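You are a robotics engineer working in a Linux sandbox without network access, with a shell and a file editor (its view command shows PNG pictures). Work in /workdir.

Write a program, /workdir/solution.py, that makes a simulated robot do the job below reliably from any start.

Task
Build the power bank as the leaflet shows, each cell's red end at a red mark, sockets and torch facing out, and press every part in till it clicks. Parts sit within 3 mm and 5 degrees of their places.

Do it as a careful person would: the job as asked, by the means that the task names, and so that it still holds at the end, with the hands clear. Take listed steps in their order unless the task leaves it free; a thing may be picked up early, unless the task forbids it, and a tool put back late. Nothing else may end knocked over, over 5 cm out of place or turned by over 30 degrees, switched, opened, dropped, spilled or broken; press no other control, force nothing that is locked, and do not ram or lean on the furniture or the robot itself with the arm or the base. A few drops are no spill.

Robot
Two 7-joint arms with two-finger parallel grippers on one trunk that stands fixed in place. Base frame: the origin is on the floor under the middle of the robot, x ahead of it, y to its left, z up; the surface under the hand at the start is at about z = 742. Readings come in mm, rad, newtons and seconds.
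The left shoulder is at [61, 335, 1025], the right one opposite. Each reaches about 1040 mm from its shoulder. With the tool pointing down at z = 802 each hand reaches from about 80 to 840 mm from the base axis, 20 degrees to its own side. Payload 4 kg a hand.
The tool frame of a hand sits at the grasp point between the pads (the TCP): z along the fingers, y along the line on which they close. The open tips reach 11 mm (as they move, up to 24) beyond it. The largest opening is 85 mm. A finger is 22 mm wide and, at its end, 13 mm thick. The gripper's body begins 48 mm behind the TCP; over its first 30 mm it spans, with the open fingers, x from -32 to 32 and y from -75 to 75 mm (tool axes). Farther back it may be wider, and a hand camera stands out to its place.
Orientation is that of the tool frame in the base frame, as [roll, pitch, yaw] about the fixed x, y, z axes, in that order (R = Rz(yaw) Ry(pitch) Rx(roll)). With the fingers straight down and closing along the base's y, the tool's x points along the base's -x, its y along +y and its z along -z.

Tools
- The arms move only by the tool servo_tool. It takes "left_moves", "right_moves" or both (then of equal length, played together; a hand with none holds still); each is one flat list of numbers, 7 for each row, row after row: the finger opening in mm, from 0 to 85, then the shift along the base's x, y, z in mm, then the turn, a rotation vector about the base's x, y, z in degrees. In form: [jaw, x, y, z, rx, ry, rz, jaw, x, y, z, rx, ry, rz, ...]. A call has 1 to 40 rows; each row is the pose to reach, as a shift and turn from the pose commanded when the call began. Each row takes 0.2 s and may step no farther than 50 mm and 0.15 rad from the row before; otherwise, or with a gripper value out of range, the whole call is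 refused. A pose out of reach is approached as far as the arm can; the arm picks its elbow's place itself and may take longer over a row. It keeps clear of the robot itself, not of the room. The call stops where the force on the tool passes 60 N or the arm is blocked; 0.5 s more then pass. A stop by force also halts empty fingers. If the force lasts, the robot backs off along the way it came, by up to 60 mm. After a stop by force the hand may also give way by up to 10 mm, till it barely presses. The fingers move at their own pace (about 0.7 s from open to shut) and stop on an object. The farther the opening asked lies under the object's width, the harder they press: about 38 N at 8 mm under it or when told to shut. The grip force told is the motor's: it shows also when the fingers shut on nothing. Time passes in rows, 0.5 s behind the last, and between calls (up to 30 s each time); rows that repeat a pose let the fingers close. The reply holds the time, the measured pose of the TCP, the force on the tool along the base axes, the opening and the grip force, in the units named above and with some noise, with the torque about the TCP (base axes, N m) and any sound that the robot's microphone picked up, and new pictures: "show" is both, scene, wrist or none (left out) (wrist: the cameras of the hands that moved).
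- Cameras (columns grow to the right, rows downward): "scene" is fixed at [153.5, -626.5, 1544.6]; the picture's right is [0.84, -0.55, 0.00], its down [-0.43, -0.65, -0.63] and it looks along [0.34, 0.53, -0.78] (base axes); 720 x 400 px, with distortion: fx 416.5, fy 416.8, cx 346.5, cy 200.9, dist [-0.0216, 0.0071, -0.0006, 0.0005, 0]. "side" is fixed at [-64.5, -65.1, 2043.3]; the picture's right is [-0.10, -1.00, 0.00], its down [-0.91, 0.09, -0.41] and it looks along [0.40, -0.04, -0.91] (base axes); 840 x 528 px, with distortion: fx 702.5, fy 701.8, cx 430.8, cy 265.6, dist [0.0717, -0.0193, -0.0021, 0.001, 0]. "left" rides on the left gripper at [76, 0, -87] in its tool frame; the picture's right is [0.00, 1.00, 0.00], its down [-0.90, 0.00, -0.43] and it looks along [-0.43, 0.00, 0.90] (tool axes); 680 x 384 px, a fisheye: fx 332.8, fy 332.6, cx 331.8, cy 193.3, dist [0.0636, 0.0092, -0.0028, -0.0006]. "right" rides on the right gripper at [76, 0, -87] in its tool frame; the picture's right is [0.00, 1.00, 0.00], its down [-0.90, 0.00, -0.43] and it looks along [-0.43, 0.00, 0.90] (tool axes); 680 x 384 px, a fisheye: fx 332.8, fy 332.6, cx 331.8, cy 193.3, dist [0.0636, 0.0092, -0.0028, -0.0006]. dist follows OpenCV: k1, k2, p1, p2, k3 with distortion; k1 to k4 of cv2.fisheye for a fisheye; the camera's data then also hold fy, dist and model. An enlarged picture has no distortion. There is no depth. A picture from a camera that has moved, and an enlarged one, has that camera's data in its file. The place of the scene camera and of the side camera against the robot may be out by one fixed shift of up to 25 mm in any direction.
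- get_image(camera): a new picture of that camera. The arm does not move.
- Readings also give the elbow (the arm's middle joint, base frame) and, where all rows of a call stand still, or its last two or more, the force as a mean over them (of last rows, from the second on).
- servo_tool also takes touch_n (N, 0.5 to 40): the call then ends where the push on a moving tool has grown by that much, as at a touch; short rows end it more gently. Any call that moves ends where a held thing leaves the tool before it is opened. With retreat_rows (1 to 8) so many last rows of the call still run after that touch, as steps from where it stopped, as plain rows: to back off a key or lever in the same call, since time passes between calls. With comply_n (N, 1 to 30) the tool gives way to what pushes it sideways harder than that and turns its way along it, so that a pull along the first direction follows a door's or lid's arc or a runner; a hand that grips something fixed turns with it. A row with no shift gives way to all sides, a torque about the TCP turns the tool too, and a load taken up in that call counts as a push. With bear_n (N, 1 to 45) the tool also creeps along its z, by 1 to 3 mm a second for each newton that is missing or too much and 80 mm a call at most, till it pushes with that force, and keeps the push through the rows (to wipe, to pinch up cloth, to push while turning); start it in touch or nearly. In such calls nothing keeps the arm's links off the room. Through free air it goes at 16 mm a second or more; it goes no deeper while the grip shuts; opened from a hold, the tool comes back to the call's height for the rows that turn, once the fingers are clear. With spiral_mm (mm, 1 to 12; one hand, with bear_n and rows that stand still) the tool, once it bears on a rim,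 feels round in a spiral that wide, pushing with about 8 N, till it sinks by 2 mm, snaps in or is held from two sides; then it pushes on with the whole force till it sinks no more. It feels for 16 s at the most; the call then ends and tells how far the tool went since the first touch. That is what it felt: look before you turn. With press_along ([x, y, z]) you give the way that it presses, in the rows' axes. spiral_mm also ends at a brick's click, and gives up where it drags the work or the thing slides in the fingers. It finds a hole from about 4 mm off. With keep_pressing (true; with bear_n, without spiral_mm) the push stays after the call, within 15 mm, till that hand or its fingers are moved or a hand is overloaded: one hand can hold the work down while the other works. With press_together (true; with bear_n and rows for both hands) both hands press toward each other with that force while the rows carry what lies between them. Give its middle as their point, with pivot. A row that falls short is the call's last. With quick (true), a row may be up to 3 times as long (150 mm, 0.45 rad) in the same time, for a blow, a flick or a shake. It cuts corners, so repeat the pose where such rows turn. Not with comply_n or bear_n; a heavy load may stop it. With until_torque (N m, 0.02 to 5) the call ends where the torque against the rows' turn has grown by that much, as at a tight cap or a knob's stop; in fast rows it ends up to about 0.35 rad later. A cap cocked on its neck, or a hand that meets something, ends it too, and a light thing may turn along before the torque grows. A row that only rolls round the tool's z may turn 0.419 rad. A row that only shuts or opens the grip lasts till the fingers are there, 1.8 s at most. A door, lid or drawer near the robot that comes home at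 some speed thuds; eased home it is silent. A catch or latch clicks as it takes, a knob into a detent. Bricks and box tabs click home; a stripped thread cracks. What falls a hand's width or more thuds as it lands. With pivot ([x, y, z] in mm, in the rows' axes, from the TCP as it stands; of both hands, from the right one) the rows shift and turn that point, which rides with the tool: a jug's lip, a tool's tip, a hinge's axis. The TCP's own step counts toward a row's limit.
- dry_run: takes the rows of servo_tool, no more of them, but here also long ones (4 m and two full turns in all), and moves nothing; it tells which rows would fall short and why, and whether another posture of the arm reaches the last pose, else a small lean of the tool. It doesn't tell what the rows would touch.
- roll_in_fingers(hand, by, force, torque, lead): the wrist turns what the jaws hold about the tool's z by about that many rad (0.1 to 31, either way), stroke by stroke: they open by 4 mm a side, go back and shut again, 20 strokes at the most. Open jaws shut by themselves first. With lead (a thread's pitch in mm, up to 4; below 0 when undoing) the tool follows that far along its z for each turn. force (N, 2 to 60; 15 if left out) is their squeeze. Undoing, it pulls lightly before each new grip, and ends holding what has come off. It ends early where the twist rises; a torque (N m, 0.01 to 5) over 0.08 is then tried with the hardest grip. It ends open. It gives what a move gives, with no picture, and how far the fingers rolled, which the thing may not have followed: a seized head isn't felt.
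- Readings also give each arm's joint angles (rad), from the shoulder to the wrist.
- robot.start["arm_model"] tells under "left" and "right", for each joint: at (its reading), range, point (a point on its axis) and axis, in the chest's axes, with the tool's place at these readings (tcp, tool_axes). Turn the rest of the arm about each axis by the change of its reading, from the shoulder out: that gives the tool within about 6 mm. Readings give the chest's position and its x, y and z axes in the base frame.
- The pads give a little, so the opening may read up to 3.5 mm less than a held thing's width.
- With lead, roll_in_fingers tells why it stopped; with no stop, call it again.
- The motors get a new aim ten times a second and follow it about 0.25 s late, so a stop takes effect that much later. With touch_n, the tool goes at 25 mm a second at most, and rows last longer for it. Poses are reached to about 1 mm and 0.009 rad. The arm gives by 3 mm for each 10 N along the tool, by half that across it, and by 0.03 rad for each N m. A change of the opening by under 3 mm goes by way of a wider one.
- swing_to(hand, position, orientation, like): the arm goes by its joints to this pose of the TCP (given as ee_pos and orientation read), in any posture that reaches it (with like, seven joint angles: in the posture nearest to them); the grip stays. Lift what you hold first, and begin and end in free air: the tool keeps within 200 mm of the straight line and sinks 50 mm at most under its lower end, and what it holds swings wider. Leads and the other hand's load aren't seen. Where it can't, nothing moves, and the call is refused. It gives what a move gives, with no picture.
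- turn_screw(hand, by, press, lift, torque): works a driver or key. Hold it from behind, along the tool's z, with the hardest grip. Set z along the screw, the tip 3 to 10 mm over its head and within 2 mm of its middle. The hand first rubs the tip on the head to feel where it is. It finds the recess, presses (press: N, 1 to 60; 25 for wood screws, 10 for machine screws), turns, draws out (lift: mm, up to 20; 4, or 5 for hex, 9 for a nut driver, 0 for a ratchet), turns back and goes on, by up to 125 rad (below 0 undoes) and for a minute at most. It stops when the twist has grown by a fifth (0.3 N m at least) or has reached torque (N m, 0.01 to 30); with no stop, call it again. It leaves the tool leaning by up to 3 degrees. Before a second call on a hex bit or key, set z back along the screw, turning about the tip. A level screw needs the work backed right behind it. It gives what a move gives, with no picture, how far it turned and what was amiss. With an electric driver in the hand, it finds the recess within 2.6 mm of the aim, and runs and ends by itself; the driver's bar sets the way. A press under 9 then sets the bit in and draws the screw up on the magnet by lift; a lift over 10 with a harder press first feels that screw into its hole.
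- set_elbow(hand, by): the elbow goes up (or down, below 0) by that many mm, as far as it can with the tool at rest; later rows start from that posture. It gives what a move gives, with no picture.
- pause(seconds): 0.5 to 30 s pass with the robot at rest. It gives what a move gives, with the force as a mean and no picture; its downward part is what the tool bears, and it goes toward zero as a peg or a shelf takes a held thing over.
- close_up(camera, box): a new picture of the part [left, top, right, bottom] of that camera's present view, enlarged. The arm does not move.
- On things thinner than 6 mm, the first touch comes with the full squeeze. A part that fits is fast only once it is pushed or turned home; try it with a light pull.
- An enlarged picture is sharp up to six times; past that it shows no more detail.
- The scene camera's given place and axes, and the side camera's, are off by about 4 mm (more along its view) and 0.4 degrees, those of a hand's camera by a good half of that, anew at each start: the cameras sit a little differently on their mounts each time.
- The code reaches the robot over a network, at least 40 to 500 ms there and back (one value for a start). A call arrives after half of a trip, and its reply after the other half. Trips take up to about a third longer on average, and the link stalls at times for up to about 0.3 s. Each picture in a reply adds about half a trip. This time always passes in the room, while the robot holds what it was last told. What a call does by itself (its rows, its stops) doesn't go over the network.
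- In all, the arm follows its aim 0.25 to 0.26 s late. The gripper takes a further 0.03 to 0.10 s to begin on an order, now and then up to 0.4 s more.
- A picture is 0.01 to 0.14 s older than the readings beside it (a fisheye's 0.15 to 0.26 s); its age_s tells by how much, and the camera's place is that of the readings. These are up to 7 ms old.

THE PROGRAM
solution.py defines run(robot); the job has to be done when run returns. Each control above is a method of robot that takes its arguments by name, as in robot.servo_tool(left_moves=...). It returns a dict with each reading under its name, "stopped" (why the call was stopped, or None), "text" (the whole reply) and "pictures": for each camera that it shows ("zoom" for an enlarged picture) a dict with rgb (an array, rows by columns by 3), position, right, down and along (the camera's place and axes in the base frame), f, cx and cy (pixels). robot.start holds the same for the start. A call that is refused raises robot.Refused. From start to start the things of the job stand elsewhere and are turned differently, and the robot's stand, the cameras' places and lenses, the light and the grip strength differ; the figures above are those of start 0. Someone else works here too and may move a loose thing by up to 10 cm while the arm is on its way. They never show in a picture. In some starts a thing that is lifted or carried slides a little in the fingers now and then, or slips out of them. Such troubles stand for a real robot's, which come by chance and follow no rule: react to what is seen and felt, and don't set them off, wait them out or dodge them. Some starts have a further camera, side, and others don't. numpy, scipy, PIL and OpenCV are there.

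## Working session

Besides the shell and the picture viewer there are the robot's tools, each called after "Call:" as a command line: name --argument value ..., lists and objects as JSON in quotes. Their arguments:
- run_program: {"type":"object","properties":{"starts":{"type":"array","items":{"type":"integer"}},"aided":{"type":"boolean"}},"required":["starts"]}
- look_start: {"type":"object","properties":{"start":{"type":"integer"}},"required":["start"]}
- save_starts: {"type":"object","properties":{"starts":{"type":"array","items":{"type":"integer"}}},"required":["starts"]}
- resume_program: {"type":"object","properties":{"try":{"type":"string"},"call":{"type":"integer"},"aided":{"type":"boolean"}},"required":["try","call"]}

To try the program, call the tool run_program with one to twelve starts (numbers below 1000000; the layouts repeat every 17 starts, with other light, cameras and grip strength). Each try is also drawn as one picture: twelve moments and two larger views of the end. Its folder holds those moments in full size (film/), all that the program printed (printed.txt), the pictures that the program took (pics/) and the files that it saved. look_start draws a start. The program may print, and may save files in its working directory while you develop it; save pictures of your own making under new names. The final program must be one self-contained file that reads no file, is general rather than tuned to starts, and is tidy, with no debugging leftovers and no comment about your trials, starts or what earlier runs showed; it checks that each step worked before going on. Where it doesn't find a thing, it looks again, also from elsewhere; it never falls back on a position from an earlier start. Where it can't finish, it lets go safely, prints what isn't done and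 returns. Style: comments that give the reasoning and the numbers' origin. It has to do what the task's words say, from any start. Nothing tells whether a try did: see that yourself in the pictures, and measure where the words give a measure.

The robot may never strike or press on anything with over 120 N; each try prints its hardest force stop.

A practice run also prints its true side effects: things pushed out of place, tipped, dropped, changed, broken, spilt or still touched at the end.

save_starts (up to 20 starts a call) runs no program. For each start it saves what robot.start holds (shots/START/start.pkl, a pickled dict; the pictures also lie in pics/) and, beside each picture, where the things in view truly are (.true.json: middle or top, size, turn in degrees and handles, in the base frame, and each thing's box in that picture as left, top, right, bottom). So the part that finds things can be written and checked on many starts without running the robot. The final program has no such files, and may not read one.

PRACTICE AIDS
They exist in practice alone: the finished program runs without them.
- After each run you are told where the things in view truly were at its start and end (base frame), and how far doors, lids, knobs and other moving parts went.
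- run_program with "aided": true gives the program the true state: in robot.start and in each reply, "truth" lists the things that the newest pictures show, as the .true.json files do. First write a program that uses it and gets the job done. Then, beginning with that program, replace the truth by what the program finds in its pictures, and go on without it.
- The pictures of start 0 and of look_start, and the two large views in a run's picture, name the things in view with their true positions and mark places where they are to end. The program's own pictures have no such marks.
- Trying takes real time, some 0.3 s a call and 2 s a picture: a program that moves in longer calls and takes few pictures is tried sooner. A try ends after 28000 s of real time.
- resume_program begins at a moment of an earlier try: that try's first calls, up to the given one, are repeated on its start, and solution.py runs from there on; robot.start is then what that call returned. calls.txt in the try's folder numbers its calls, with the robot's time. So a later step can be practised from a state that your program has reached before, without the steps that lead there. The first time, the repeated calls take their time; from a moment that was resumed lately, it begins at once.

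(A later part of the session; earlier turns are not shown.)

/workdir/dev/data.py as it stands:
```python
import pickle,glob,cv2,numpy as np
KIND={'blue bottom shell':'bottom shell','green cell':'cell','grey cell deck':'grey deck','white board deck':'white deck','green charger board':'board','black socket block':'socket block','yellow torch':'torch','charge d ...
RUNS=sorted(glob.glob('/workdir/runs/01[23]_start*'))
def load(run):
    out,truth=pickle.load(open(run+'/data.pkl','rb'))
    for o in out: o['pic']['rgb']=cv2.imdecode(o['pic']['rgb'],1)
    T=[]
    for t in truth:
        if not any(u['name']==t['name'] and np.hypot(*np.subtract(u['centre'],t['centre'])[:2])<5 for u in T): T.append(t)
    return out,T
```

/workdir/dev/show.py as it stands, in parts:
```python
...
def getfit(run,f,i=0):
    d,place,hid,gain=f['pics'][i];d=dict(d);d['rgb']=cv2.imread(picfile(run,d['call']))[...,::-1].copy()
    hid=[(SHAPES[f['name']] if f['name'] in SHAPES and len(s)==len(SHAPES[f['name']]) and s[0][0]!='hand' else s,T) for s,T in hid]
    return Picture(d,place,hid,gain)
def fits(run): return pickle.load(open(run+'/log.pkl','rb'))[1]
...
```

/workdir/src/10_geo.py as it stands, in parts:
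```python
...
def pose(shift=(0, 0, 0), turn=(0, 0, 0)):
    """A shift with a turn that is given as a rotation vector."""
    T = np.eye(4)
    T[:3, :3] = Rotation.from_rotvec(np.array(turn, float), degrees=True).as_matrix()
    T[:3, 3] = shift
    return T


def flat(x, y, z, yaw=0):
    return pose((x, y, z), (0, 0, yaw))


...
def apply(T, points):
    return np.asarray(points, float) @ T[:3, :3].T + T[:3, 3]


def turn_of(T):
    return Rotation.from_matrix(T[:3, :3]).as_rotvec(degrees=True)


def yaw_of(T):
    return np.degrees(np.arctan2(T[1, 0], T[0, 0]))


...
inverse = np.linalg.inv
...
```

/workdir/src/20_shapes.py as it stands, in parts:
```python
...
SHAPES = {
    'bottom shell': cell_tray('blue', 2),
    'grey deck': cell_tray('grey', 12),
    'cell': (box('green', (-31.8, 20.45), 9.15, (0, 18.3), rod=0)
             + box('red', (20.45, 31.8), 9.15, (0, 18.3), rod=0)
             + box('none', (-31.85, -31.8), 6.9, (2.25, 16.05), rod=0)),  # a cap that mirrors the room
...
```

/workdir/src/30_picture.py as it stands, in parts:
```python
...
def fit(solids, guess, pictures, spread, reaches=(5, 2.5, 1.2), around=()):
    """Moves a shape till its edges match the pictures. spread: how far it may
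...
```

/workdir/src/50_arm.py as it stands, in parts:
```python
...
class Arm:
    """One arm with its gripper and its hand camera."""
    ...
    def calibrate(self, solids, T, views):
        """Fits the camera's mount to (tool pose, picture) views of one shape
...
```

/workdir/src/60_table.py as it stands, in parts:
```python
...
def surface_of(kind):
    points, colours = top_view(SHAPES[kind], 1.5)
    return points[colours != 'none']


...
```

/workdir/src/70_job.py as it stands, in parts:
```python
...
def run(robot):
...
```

View /workdir/tmp/a.png

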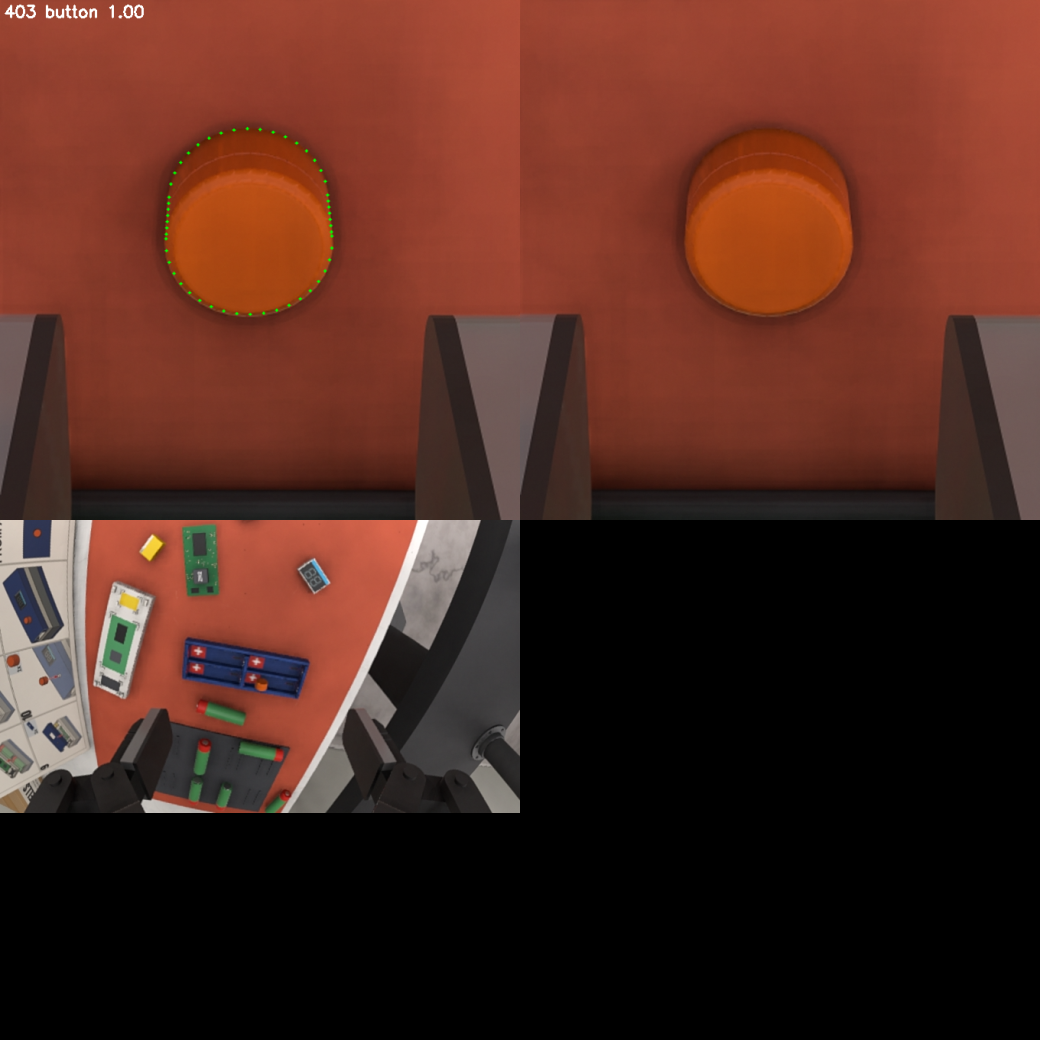

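```bash
cd /workdir && cat dev/lib.py | head -40; cat dev/tplan.py; python3 - <<'E'
import sys;sys.path[:0]=['/workdir/dev']
from lib import *
import json
N={'bottom':'bottom shell','cell deck':'grey deck','board deck':'white deck','charger':'board','socket':'socket block','torch':'torch','display':'display','top shell':'top shell','green cell':'cell'}
for s in range(17):
    f=sorted(glob.glob(f'shots/{s}/pics/*scene*.true.json'))[0];d=json.load(open(f));d=d if isinstance(d,list) else d.get('things',d)
    P=[]
    for t in d:
        k=next((v for a,v in N.items() if a in t['name']),None)
        if k: P.append((k,apply(flat(*t['centre'],t.get('yaw',t.get('turn',0))),surface_of(k))[:,:2]))
    from scipy.spatial import cKDTree
    out=[]
    for i,(k,p) in enumerate(P):
        for k2,q in P[:i]:
            g=cKDTree(p).query(q)[0].min()
            if (g<45 and 'bottom shell' in (k,k2) and 'cell' not in (k,k2)) or (g<20 and (k,k2)!=('cell','cell')): out.append((k[:6],k2[:6],round(g)))
    print(s,out)
E
```

```text
import sys,glob,os
sys.path[:0]=['/workdir/dev']
from data import *
np.set_printoptions(precision=2,suppress=True,linewidth=170)
for _f in sorted(glob.glob('/workdir/src/*.py')): exec(compile(open(_f).read(),_f,'exec'))
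def truepose(t):
    k=KIND[t['name']]
    return k,flat(t['centre'][0],t['centre'][1],t['centre'][2]-9.2 if k=='cell' else t['foot_top_z'][0],t['yaw'])
X0=np.array([[0,-.902,-.431,75.75],[1,0,0,0],[0,-.431,.902,-87.1],[0,0,0,1]]);X0[:3,:3]=Rotation.from_matrix(X0[:3,:3]).as_matrix()
def pic(o,mount=X0):
    p=Picture(o['pic'],o['tool']@mount,[(gripper(o['jaw']),o['tool'])],1);p.tool=o['tool'];return p
def overlay(p,bodies,reach=1.2,scale=1):
    im=np.ascontiguousarray(p.data['rgb'].copy());im=cv2.resize(im,None,fx=scale,fy=scale)
    P,A,F,C=p.edges(*bodies[0],reach,bodies[1:])
    for u,f,c in zip((p.project(P)+.5)*scale-.5,F,C):
        col=(0,255,0) if c>.3 and abs(f)<.3 else (255,255,0) if c>.3 and abs(f)<.6 else (255,0,255) if c>.3 else (0,255,255)
        cv2.circle(im,(int(u[0]*8),int(u[1]*8)),12,col,-1,cv2.LINE_AA,3)
    return im
def mont(ims,cols,out='tmp/a.png',size=None):
    if size: ims=[cv2.resize(i,(size,int(size*i.shape[0]/i.shape[1])),interpolation=cv2.INTER_AREA) for i in ims]
    h=max(i.shape[0] for i in ims);w=max(i.shape[1] for i in ims)
    im=np.zeros((h*((len(ims)+cols-1)//cols),w*cols,3),np.uint8)
    for k,i in enumerate(ims): im[h*(k//cols):h*(k//cols)+i.shape[0],w*(k%cols):w*(k%cols)+i.shape[1]]=i
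    cv2.imwrite(out,im[...,::-1])
import sys;sys.path[:0]=['/workdir/dev']
from lib import *
import time,types
start=pickle.load(open('/workdir/shots/0/start.pkl','rb'))
job=Job(types.SimpleNamespace(start=start));t=job.table;t.base=flat(353,-66,742,93);t.back=680
for k,s in STEPS[:11]: t.stack=t.with_part(k,s);t.built.append((k,s))
for kind,T in (('socket block',flat(404,-75,742,17)),('socket block',flat(395,-75,742,45)),('socket block',flat(388,-75,742,3)),('torch',flat(391,-75,742,93)),('button',flat(386,-75,742,0)),('cell',flat(388,-75,742,93)),('cell',flat(412,-75,742,3)),('board',flat(397,-75,742,93)),('board',flat(500,-175,742,93)),('top shell',flat(405,-75,742,93))):
    t.loose=[Thing(kind,T)];t0=time.time();th,arm,g=job.plan(t.loose,job.arms,(-59,0,48))
    print(kind,arm.side,np.array(g,float),'ov',round(overlap(T@holding(kind,g),opening_for(kind,g),t.obstacles(th)),1),f'{time.time()-t0:.1f}s',len(grasps_of(kind)))
0 [('grey d', 'bottom', 24), ('torch', 'grey d', 19), ('displa', 'bottom', 19)]
1 [('displa', 'bottom', 36)]
2 [('cell', 'grey d', 4), ('socket', 'bottom', 20)]
3 [('grey d', 'bottom', 44), ('socket', 'bottom', 42)]
4 [('torch', 'bottom', 41)]
5 [('torch', 'grey d', 19)]
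6 [('board', 'bottom', 28)]
7 [('grey d', 'bottom', 45), ('torch', 'bottom', 34)]
8 []
9 []
10 [('grey d', 'bottom', 25), ('cell', 'bottom', 1)]
11 [('grey d', 'bottom', 15)]
12 []
13 [('grey d', 'bottom', 20), ('displa', 'socket', 20)]
14 [('cell', 'grey d', 1), ('socket', 'bottom', 22)]
15 [('grey d', 'bottom', 25), ('socket', 'bottom', 34)]
16 [('white ', 'bottom', 26), ('board', 'bottom', 32), ('displa', 'bottom', 40)]
```

```bash
cd /workdir && ls runs/018_start139/film | head -20; grep -A22 "===== white deck" runs/018_start139/trace.txt | cut -c1-170; python3 - <<'E'
import cv2,glob,numpy as np
ims=[]
for r in ('133','138','139'):
    im=cv2.imread(f'runs/018_start{r}/film.png');h,w=im.shape[:2];print(h,w)
    ims.append(im[int(h*.6):,:])
im=np.vstack(ims);cv2.imwrite('tmp/a.png',cv2.resize(im,None,fx=1300/im.shape[1],fy=1300/im.shape[1],interpolation=cv2.INTER_AREA))
E
```

```text
00_0s.png
01_57s.png
02_111s.png
03_169s.png
04_248s.png
05_347s.png
06_480s.png
07_664s.png
08_911s.png
09_1073s.png
10_1264s.png
11_1407s.png
[695 1307] ===== white deck ( 20
[695 1307] pick
[695 1307]   plan right [0. 0. 0. 6. 0. 0. 0. 0.] [568.26  26.94 740.57] y-91.6 t0.6 ov 0.0 tool [  0.  -0. 233.]
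[698 1316]    fit white deck m0.98 [567.98  28.48 740.59] y-91.8 t0.1 d [-1.54 -0.32  0.  ] [-0.21 -0.36 -0.18] pic [697]
[698 1316]   plan right [0. 0. 0. 6. 0. 0. 0. 0.] [567.98  28.48 740.59] y-91.8 t0.1 ov 0.0 tool [  0.  -0. 233.]
[700 1321]    feel 5 free tool-goal [ 1.19 -0.07  0.68] z 794.1 F [ 0.   0.1 -0.1]
[701 1322]    settle 1.2 n 1 [-0.11 -0.97  0.18] [0.17 0.16 0.07]
[703 1324]    fit white deck m0.97 [567.7   28.54 740.16] y-91.8 t0.1 d [-0.05 -0.28 -0.43] [-0.1  -0.24  0.02] pic [702]
[703 1324]    fit white deck m0.98 [567.75  28.49 740.15] y-91.7 t0.3 d [ 0.05  0.05 -0.  ] [-0.26 -0.07  0.04] pic [702, 697]
[704 1326]    settle 1 n 1 [-0.32 -0.05 -0.18] [0.31 0.2  0.01]
[705 1328]    feel 4 free tool-goal [ 0.12 -0.97  0.32] z 765.3 F [ 0.3  0.1 -0.3]
[706 1330]    grip 0 51.3 F [-0.2 -0.9  0.2]
[710 1339]    fit white deck m0.94 [ 394.95 -160.31  781.55] y-161.8 t0.1 d [-0.5  -0.   -0.11] [ 0.07 -0.27 -0.13] pic [709]
[716 1348]    settle 0.3 n 6 [-0.11 -0.17  0.15] [ 0.21 -0.17  0.05]
[716 1348] put_down
[718 1352]    feel 3 touch tool-goal [ 0.37  0.16 15.65] z 776.7 F [-0.7 -1.   2. ]
[718 1352] let_go
[719 1353]    grip 58 58.4 F [-0.2  0.9 -0.2]
[720 1355] ===== cell ( 21
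[720 1355] pick
[720 1355]   plan right [0. 0. 0. 6. 0. 0. 0. 0.] [444.41 114.48 740.69] y-5.0 t0.1 ov 0.0 tool [  0.   0. 306.]
[723 1364]    fit cell m0.99 [442.96 113.13 739.98] y-4.3 t0.7 d [-1.32 -1.47 -0.71] [-0.   -0.84  0.74] pic [722]
[723 1364]   plan right [0. 0. 0. 6. 0. 0. 0. 0.] [442.96 113.13 739.98] y-4.3 t0.7 ov 0.0 tool [ -0.  -1. 306.]
1000 1280
1000 1280
1000 1280
```

View /workdir/tmp/a.png

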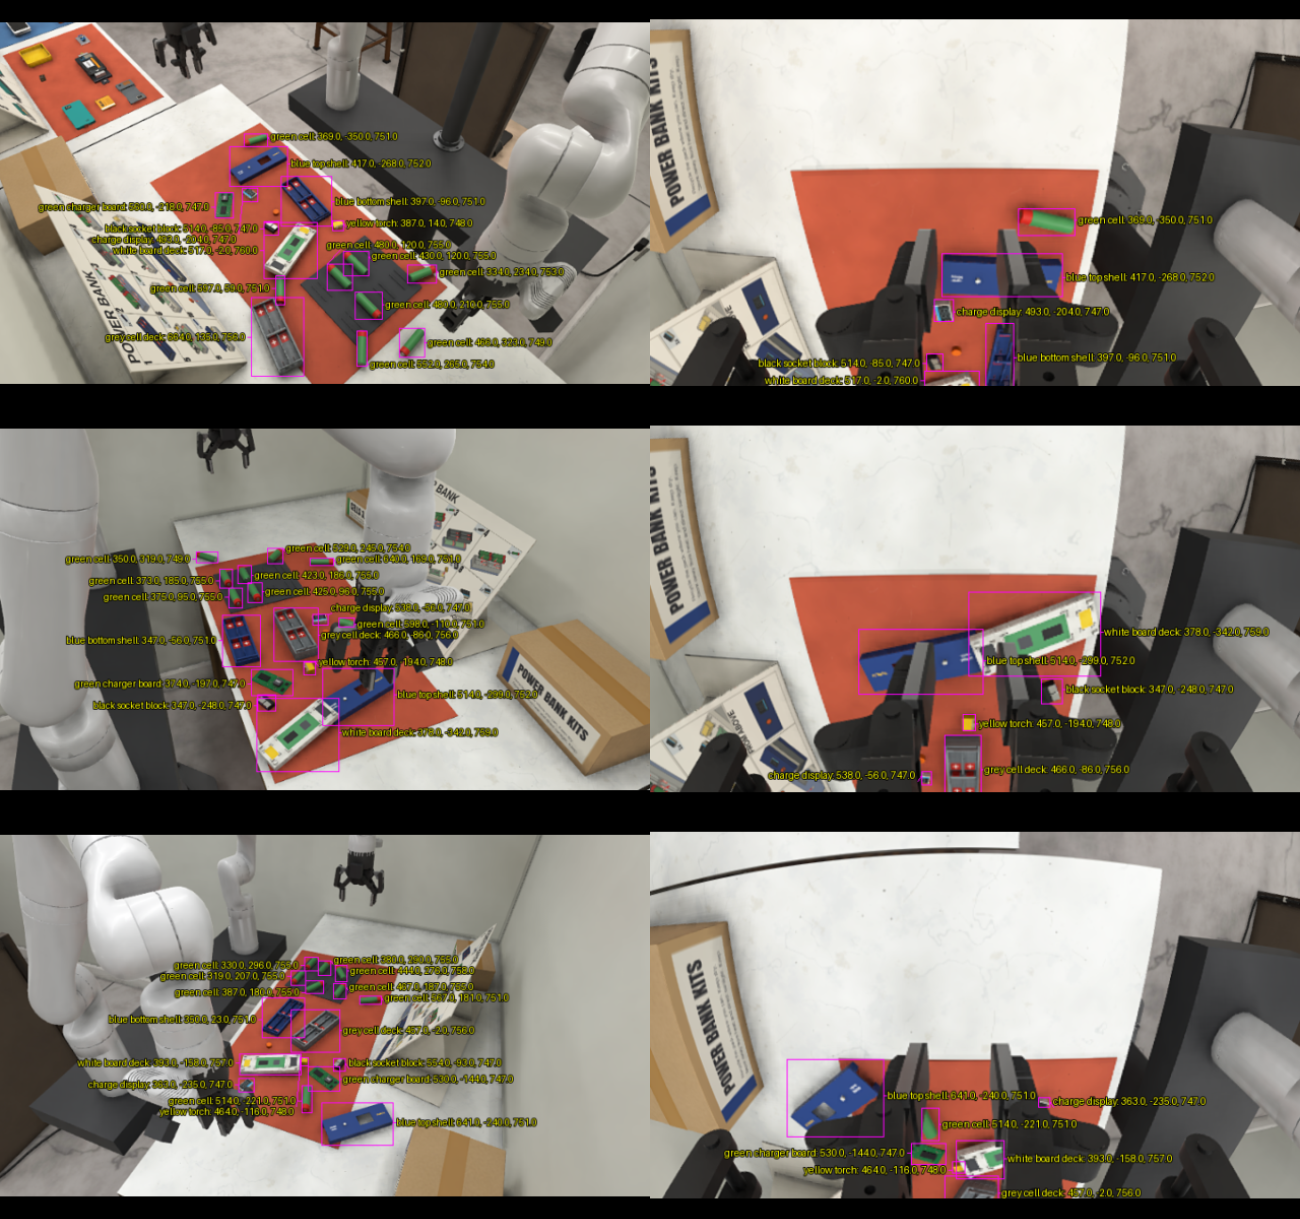

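```bash
cd /workdir && grep -h "mount" runs/018_*/trace.txt | awk '{print $NF}' | sort | tr '\n' ' '; grep -B12 -m1 "mount" runs/018_start105/trace.txt | cut -c1-150; cat dev/sub.py; cp -r src dev/old/src018
```

```text
0.39 0.63 0.79 0.85 0.88 0.88 0.95 0.95 0.96 0.97 0.97 0.97 0.98 0.98 0.99 0.99 0.99 0.99 0.99 0.99 1.00 1.00 1.00 1.00 1.00 [13 58]    feel 2 touch tool-goal [-0.    0.06 14.7 ] z 782.8 F [ 0.3 -0.3  0.3]
[14 59] level 741.6999999999999
[17 72]    tidy 1 [ 83.  33.  46.  98. -26.  61. -67.] [ 73.  29.  29.  97. -16.  58. -77.] [  93. -102. 1378.]
[19 73]    fit bottom shell m0.99 [348.44  21.18 743.48] y-98.1 t0.1 d [1.41 0.44 1.78] [-0.05 -0.01  0.1 ] pic [18]
[21 78]    tidy 1 [  76.   38.   34.   98.  -25.   52. -100.] [  55.   34.    1.   97.   -1.   49. -122.] [ 131.  -78. 1356.]
[25 81]    fit bottom shell m0.98 [348.12  21.74 743.97] y-98.2 t0.2 d [0.9  0.05 2.27] [-0.18 -0.1   0.01] pic [24]
[28 88]    fit bottom shell m0.98 [350.03  20.97 743.82] y-98.1 t0.2 d [1.39 2.05 2.12] [-0.05 -0.22  0.09] pic [27]
[30 95]    tidy 1 [ 19.  38. -43. 105.  33.  51.  14.] [ 37.  31. -15. 105.  11.  45.  34.] [ 303. -254. 1359.]
[32 97]    fit bottom shell m0.97 [351.25  22.55 744.13] y-98.2 t0.2 d [-0.35  3.03  2.43] [ 0.12  0.12 -0.05] pic [31]
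[34 104]    tidy 1 [ 25.  40. -36.  96.  28.  53. 101.] [ 34.  36. -20.  96.  15.  50. 111.] [ 306. -223. 1350.]
[36 105]    fit bottom shell m0.99 [349.74  24.05 743.84] y-98.2 t0.2 d [-1.61  1.32  2.14] [0.03 0.18 0.02] pic [35]
[39 110]    fit bottom shell m0.99 [350.7   23.66 743.61] y-98.2 t0.0 d [-1.37  2.33  1.91] [ 0.04  0.01 -0.04] pic [38]
[39 110] mount right [ 74.39  -0.81 -84.08] [349.5   22.35 741.7 ] y-98.0 t0.1 0.99
def sub(f,*pairs):
    s=open(f).read()
    for a,b in pairs:
        assert a in s,a
        s=s.replace(a,b)
    open(f,'w').write(s)
def between(f,a,b,new):
    s=open(f).read();i=s.index(a);j=s.index(b,i) if b else len(s)
    open(f,'w').write(s[:i]+new+s[j:])
```

```bash
cd /workdir && for f in runs/018_*/trace.txt; do if grep -qE "mount.* 0\.(39|63|79)$" $f; then echo $f; grep -E -B11 "mount.* 0\.(39|63|79)$" $f | grep -E "fit|mount" | cut -c1-150; fi; done
```

```text
runs/018_start105/trace.txt
[97 201]    fit socket block m0.09 [ 255.6  -333.97  741.66] y179.9 t0.0 d [-1.57 -0.3  -0.04] [-0.04 -0.    9.87] pic [96]
[97 201]    fit socket block m0.03 [ 250.23 -332.71  741.9 ] y-9.9 t0.0 d [-3.94  0.62  0.2 ] [-0.01  0.01  0.12] pic [96]
[105 220]    fit bottom shell m0.99 [348.89  22.92 743.65] y-98.1 t0.1 d [-0.48 -0.68  1.95] [ 0.02 -0.05 -0.08] pic [104]
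[109 226]    fit bottom shell m0.99 [349.    23.24 743.58] y-98.2 t0.0 d [-0.81 -0.62  1.88] [ 0.05 -0.06 -0.14] pic [108]
[112 233]    fit bottom shell m1.00 [348.68  21.96 743.97] y-98.2 t0.1 d [ 0.5  -0.76  2.27] [-0.04 -0.06 -0.18] pic [111]
[115 240]    fit bottom shell m0.96 [349.8   21.42 743.32] y-98.0 t0.0 d [0.88 0.42 1.63] [ 0.02 -0.11 -0.03] pic [114]
[119 248]    fit bottom shell m0.96 [350.57  22.79 744.2 ] y-98.2 t0.1 d [-0.59  1.    2.5 ] [ 0.01  0.04 -0.15] pic [118]
[122 253]    fit bottom shell m0.97 [350.64  22.24 743.57] y-98.1 t0.1 d [-0.05  1.14  1.87] [-0.08 -0.12 -0.11] pic [121]
[122 253] mount left [ 75.8   -1.49 -85.25] [349.71  22.5  741.7 ] y-98.0 t0.0 0.39
runs/018_start132/trace.txt
[15 54]    fit bottom shell m0.98 [322.53 -32.69 741.74] y10.1 t0.1 d [-2.17  0.36 -0.06] [0.05 0.12 0.18] pic [14]
[18 59]    fit bottom shell m0.99 [323.78 -32.32 741.72] y10.0 t0.1 d [-0.88  0.51 -0.08] [0.03 0.07 0.1 ] pic [17]
[22 69]    fit bottom shell m0.93 [321.64 -35.11 742.19] y10.0 t0.1 d [-3.47 -1.87  0.39] [0.04 0.04 0.09] pic [21]
[26 78]    fit bottom shell m0.93 [324.06 -38.07 741.37] y10.2 t0.0 d [-1.59 -5.2  -0.43] [ 0.02 -0.04  0.3 ] pic [25]
[30 88]    fit bottom shell m0.97 [326.93 -35.29 742.09] y10.0 t0.1 d [ 1.72 -2.96  0.29] [-0.04  0.08  0.08] pic [29]
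[33 93]    fit bottom shell m0.97 [326.13 -36.74 741.08] y10.1 t0.3 d [ 0.68 -4.25 -0.72] [ 0.01 -0.28  0.19] pic [32]
[33 93] mount right [ 78.17  -1.4  -85.42] [324.3  -34.84 741.8 ] y10.1 t0.1 0.63
runs/018_start141/trace.txt
[84 189]    fit socket block m0.79 [ 494.92 -389.92  741.13] y52.8 t0.1 d [-0.64  0.87 -0.57] [ 0.12 -0.02  2.81] pic [83]
[84 189]    fit socket block m0.06 [ 494.91 -389.87  741.24] y-127.3 t0.1 d [ 0.6  -0.91 -0.46] [-0.05  0.04  2.73] pic [83]
[93 211]    fit bottom shell m0.99 [281.61 -20.15 743.78] y-98.9 t0.0 d [ 0.16 -0.66  2.08] [ 0.06  0.04 -0.84] pic [92]
[97 218]    fit bottom shell m0.99 [281.33 -19.93 743.8 ] y-98.9 t0.1 d [-0.02 -0.97  2.1 ] [ 0.06 -0.02 -0.83] pic [96]
[100 225]    fit bottom shell m0.99 [281.74 -21.18 744.23] y-99.0 t0.1 d [ 1.16 -0.38  2.53] [ 0.06  0.04 -0.9 ] pic [99]
[103 231]    fit bottom shell m0.99 [282.83 -20.76 743.31] y-98.8 t0.1 d [0.59 0.64 1.6 ] [-0.01 -0.05 -0.7 ] pic [102]
[107 240]    fit bottom shell m0.97 [283.17 -19.5  744.11] y-99.0 t0.1 d [-0.71  0.79  2.41] [-0.11  0.06 -0.93] pic [106]
[110 245]    fit bottom shell m0.98 [282.74 -19.62 743.7 ] y-99.0 t0.1 d [-0.53  0.39  2.  ] [-0.05 -0.1  -0.88] pic [109]
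[110 245] mount left [ 73.96  -1.35 -85.18] [282.15 -20.15 741.7 ] y-98.0 t0.1 0.79
```

```bash
cd /workdir && cat > dev/tcal.py <<'E'
import sys;sys.path[:0]=['/workdir/dev']
from show import *
import types
def cal(run,calls,verbose=True):
    F=[f for f in fits(run) if f['name']=='bottom shell' and f['pics'][0][0]['call'] in calls]
    views=[(f['pics'][0][2][0][1],getfit(run,f)) for f in F]
    arm=Arm.__new__(Arm);first=arm.mount=inverse(views[0][0])@views[0][1].place
    T,m=arm.calibrate(SHAPES['bottom shell'],F[0]['guess'],views)
    d=arm.mount@inverse(first)
    print(run[-8:],'guess',F[0]['guess'][:3,3],round(yaw_of(F[0]['guess']),2),'->',T[:3,3],round(yaw_of(T),2),f'm{m:.2f}','mount',arm.mount[:3,3]-first[:3,3],turn_of(d))
    for tool,p in views if verbose else ():
        p.place=tool@arm.mount;U,mm=fit(SHAPES['bottom shell'],T,[p],(6,6,4,.3,.3,3));d=inverse(T)@U
        print('   ',d[:3,3],turn_of(d),round(mm,2),'in tool',apply(inverse(tool),T[:3,3]),'lean',round(np.degrees(np.arccos(-tool[2,2]))))
if __name__=='__main__':
    cal('/workdir/runs/018_start141',range(10,45));cal('/workdir/runs/018_start141',range(90,111));cal('/workdir/runs/018_start105',range(100,123));cal('/workdir/runs/018_start132',range(13,34))
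E
python3 dev/tcal.py; grep -E "mount|level" runs/018_start141/trace.txt
```

```text
start141 guess [281.85 -19.5  741.7 ] -99.16 -> [282.3  -20.01 741.7 ] -97.38 m0.99 mount [-0.53 -1.72  2.69] [ 0.17  0.02 -1.88]
    [-0.07 -0.35 -0.47] [-0.03  0.04  0.05] 0.99 in tool [ 21.33   0.43 171.41] lean 0
    [ 0.22  0.06 -0.04] [-0.08  0.03 -0.04] 0.98 in tool [ 35.19   0.67 110.35] lean 0
    [ 0.1   0.08 -0.19] [-0.04  0.01  0.06] 0.98 in tool [ 34.45   1.06 110.94] lean 0
    [-0.07 -0.03  0.25] [ 0.03  0.   -0.  ] 0.97 in tool [ 32.71   0.41 110.5 ] lean 0
    [-0.06  0.19 -0.07] [ 0.06  0.   -0.02] 0.99 in tool [ 33.52  -0.97 110.7 ] lean 0
    [-0.04 -0.08 -0.06] [ 0.02 -0.09 -0.08] 0.99 in tool [ 18.92  -0.39 171.18] lean 0
start141 guess [282.28 -20.09 741.7 ] -98.1 -> [282.23 -20.11 741.7 ] -98.17 m0.99 mount [-1.69 -1.66  1.85] [-0.21  0.23 -0.8 ]
    [-0.3  -0.1   0.05] [0.02 0.04 0.02] 0.99 in tool [ 22.31  -0.06 170.99] lean 0
    [0.18 0.02 0.11] [0.03 0.07 0.02] 0.99 in tool [ 34.88   1.45 111.02] lean 0
    [0.23 0.07 0.48] [ 0.03 -0.05 -0.04] 1.0 in tool [ 33.56  -0.04 110.5 ] lean 0
    [ 0.05 -0.18 -0.34] [-0.   -0.07  0.16] 0.99 in tool [ 34.04  -0.52 110.83] lean 0
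    [-0.02  0.12  0.33] [-0.04  0.14 -0.05] 0.97 in tool [ 35.22  -0.86 110.63] lean 0
    [-0.12 -0.08 -0.03] [-0.02 -0.08 -0.02] 0.98 in tool [ 21.53  -0.68 170.99] lean 0
start105 guess [349.5   22.35 741.7 ] -98.01 -> [349.68  22.51 741.7 ] -97.97 m0.98 mount [-0.62 -1.25  1.95] [-0.05  0.05 -0.17]
    [-0.09  0.07 -0.02] [ 0.01 -0.02  0.04] 0.99 in tool [ 21.49  -0.43 170.67] lean 1
    [ 0.07 -0.02 -0.1 ] [ 0.04 -0.01 -0.03] 0.99 in tool [ 34.38  -0.18 110.7 ] lean 0
    [ 0.06 -0.08  0.3 ] [-0.06 -0.05 -0.06] 1.0 in tool [ 33.39  -0.66 110.16] lean 0
    [ 0.09 -0.06 -0.2 ] [-0.01 -0.13  0.09] 0.96 in tool [ 34.08  -2.17 110.02] lean 0
    [-0.1  -0.16  0.48] [ 0.01  0.11 -0.03] 0.96 in tool [ 35.13  -1.7  111.09] lean 0
    [-0.07  0.07 -0.15] [-0.07 -0.07  0.02] 0.97 in tool [ 21.98  -2.11 170.48] lean 1
start132 guess [324.73 -32.67 741.8 ] 9.88 -> [324.29 -34.81 741.8 ] 9.93 m0.63 mount [ 2.5  -1.05  0.23] [-0.34  0.04  0.05]
    [-0.03  0.11 -0.41] [0.05 0.2  0.03] 0.98 in tool [ 21.58   2.82 171.04] lean 0
    [ 0.22 -0.04 -0.44] [ 0.02  0.11 -0.08] 0.99 in tool [ 36.52   0.86 112.67] lean 0
    [-0.02  0.05  0.14] [-0.01  0.04 -0.01] 0.93 in tool [ 34.05   1.27 111.1 ] lean 0
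    [-0.17 -0.69 -0.42] [0.01 0.03 0.24] 0.92 in tool [ 33.01  -0.6  111.23] lean 0
    [0.1  0.09 0.01] [ 0.08  0.03 -0.01] 0.97 in tool [ 34.91  -2.09 111.9 ] lean 0
    [ 0.08  0.23 -0.63] [ 0.01 -0.26  0.03] 0.97 in tool [ 19.76  -2.16 171.44] lean 0
[15 60] level 741.6999999999999
[39 109] mount right [ 75.09  -1.15 -83.66] [282.28 -20.09 741.7 ] y-98.1 t0.0 0.85
[110 245] mount left [ 73.96  -1.35 -85.18] [282.15 -20.15 741.7 ] y-98.0 t0.1 0.79
```

```bash
cd /workdir && cat > dev/still.py <<'E'
import sys;sys.path[:0]=['/workdir/dev']
from show import *
def tool(r,s): return pose(r[s+'_ee_pos'],Rotation.from_euler('xyz',r[s+'_orientation']).as_rotvec(degrees=True))
D=[]
for run in sorted(glob.glob('/workdir/runs/'+sys.argv[1])):
    log=pickle.load(open(run+'/log.pkl','rb'))[0]
    for i,(n,k,r) in enumerate(log):
        if n in('close_up','get_image') and log[i+1][0]=='pause' and 'right_ee_pos' in log[i-1][2]:
            s=k['camera'];a,b=tool(log[i-1][2],s),tool(log[i+1][2],s);d=inverse(a)@b
            D.append([*d[:3,3],*turn_of(d),log[i-1][0]=='pause',log[i-1][0]=='set_elbow'])
            if run[-3:]=='105' and 100<i<123: print(i+1,log[i-1][0],d[:3,3],turn_of(d),log[i-1][2][s+'_orientation'])
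D=np.array(D,float)
for name,m in(('servo',(D[:,6]==0)&(D[:,7]==0)),('pause',D[:,6]==1),('elbow',D[:,7]==1)):
    print(name,m.sum(),'sd',D[m,:6].std(0).round(3).tolist(),'max',abs(D[m,:6]).max(0).round(2).tolist())
E
python3 dev/still.py '018*'
```

```text
102 set_elbow [-0.14  0.    0.3 ] [-0.06 -0.06 -0.06] [3.136, 0.005, -2.383]
104 pause [ 0.07 -0.07 -0.1 ] [-0. -0. -0.] [3.135, 0.006, -2.382]
108 set_elbow [-0.1  -0.02  0.1 ] [0. 0. 0.] [3.137, 0.003, -2.91]
111 servo_tool [0. 0. 0.] [ 0. -0. -0.] [3.136, 0.004, -1.515]
114 servo_tool [ 0.1  -0.01 -0.1 ] [ 0.  0. -0.] [3.134, 0.002, -0.119]
118 set_elbow [ 0.07 -0.13  0.1 ] [ 0.17 -0.06 -0.11] [3.136, 0.003, 1.276]
121 servo_tool [-0.07 -0.07  0.1 ] [ 0.  0. -0.] [3.133, 0.005, 0.759]
servo 816 sd [0.102, 0.106, 0.187, 0.041, 0.035, 0.033] max [0.73, 0.99, 1.2, 0.17, 0.12, 0.52]
pause 552 sd [0.032, 0.032, 0.049, 0.018, 0.011, 0.015] max [0.11, 0.22, 0.4, 0.13, 0.11, 0.11]
elbow 245 sd [0.095, 0.128, 0.1, 0.048, 0.037, 0.038] max [0.48, 0.46, 0.5, 0.17, 0.12, 0.17]
```

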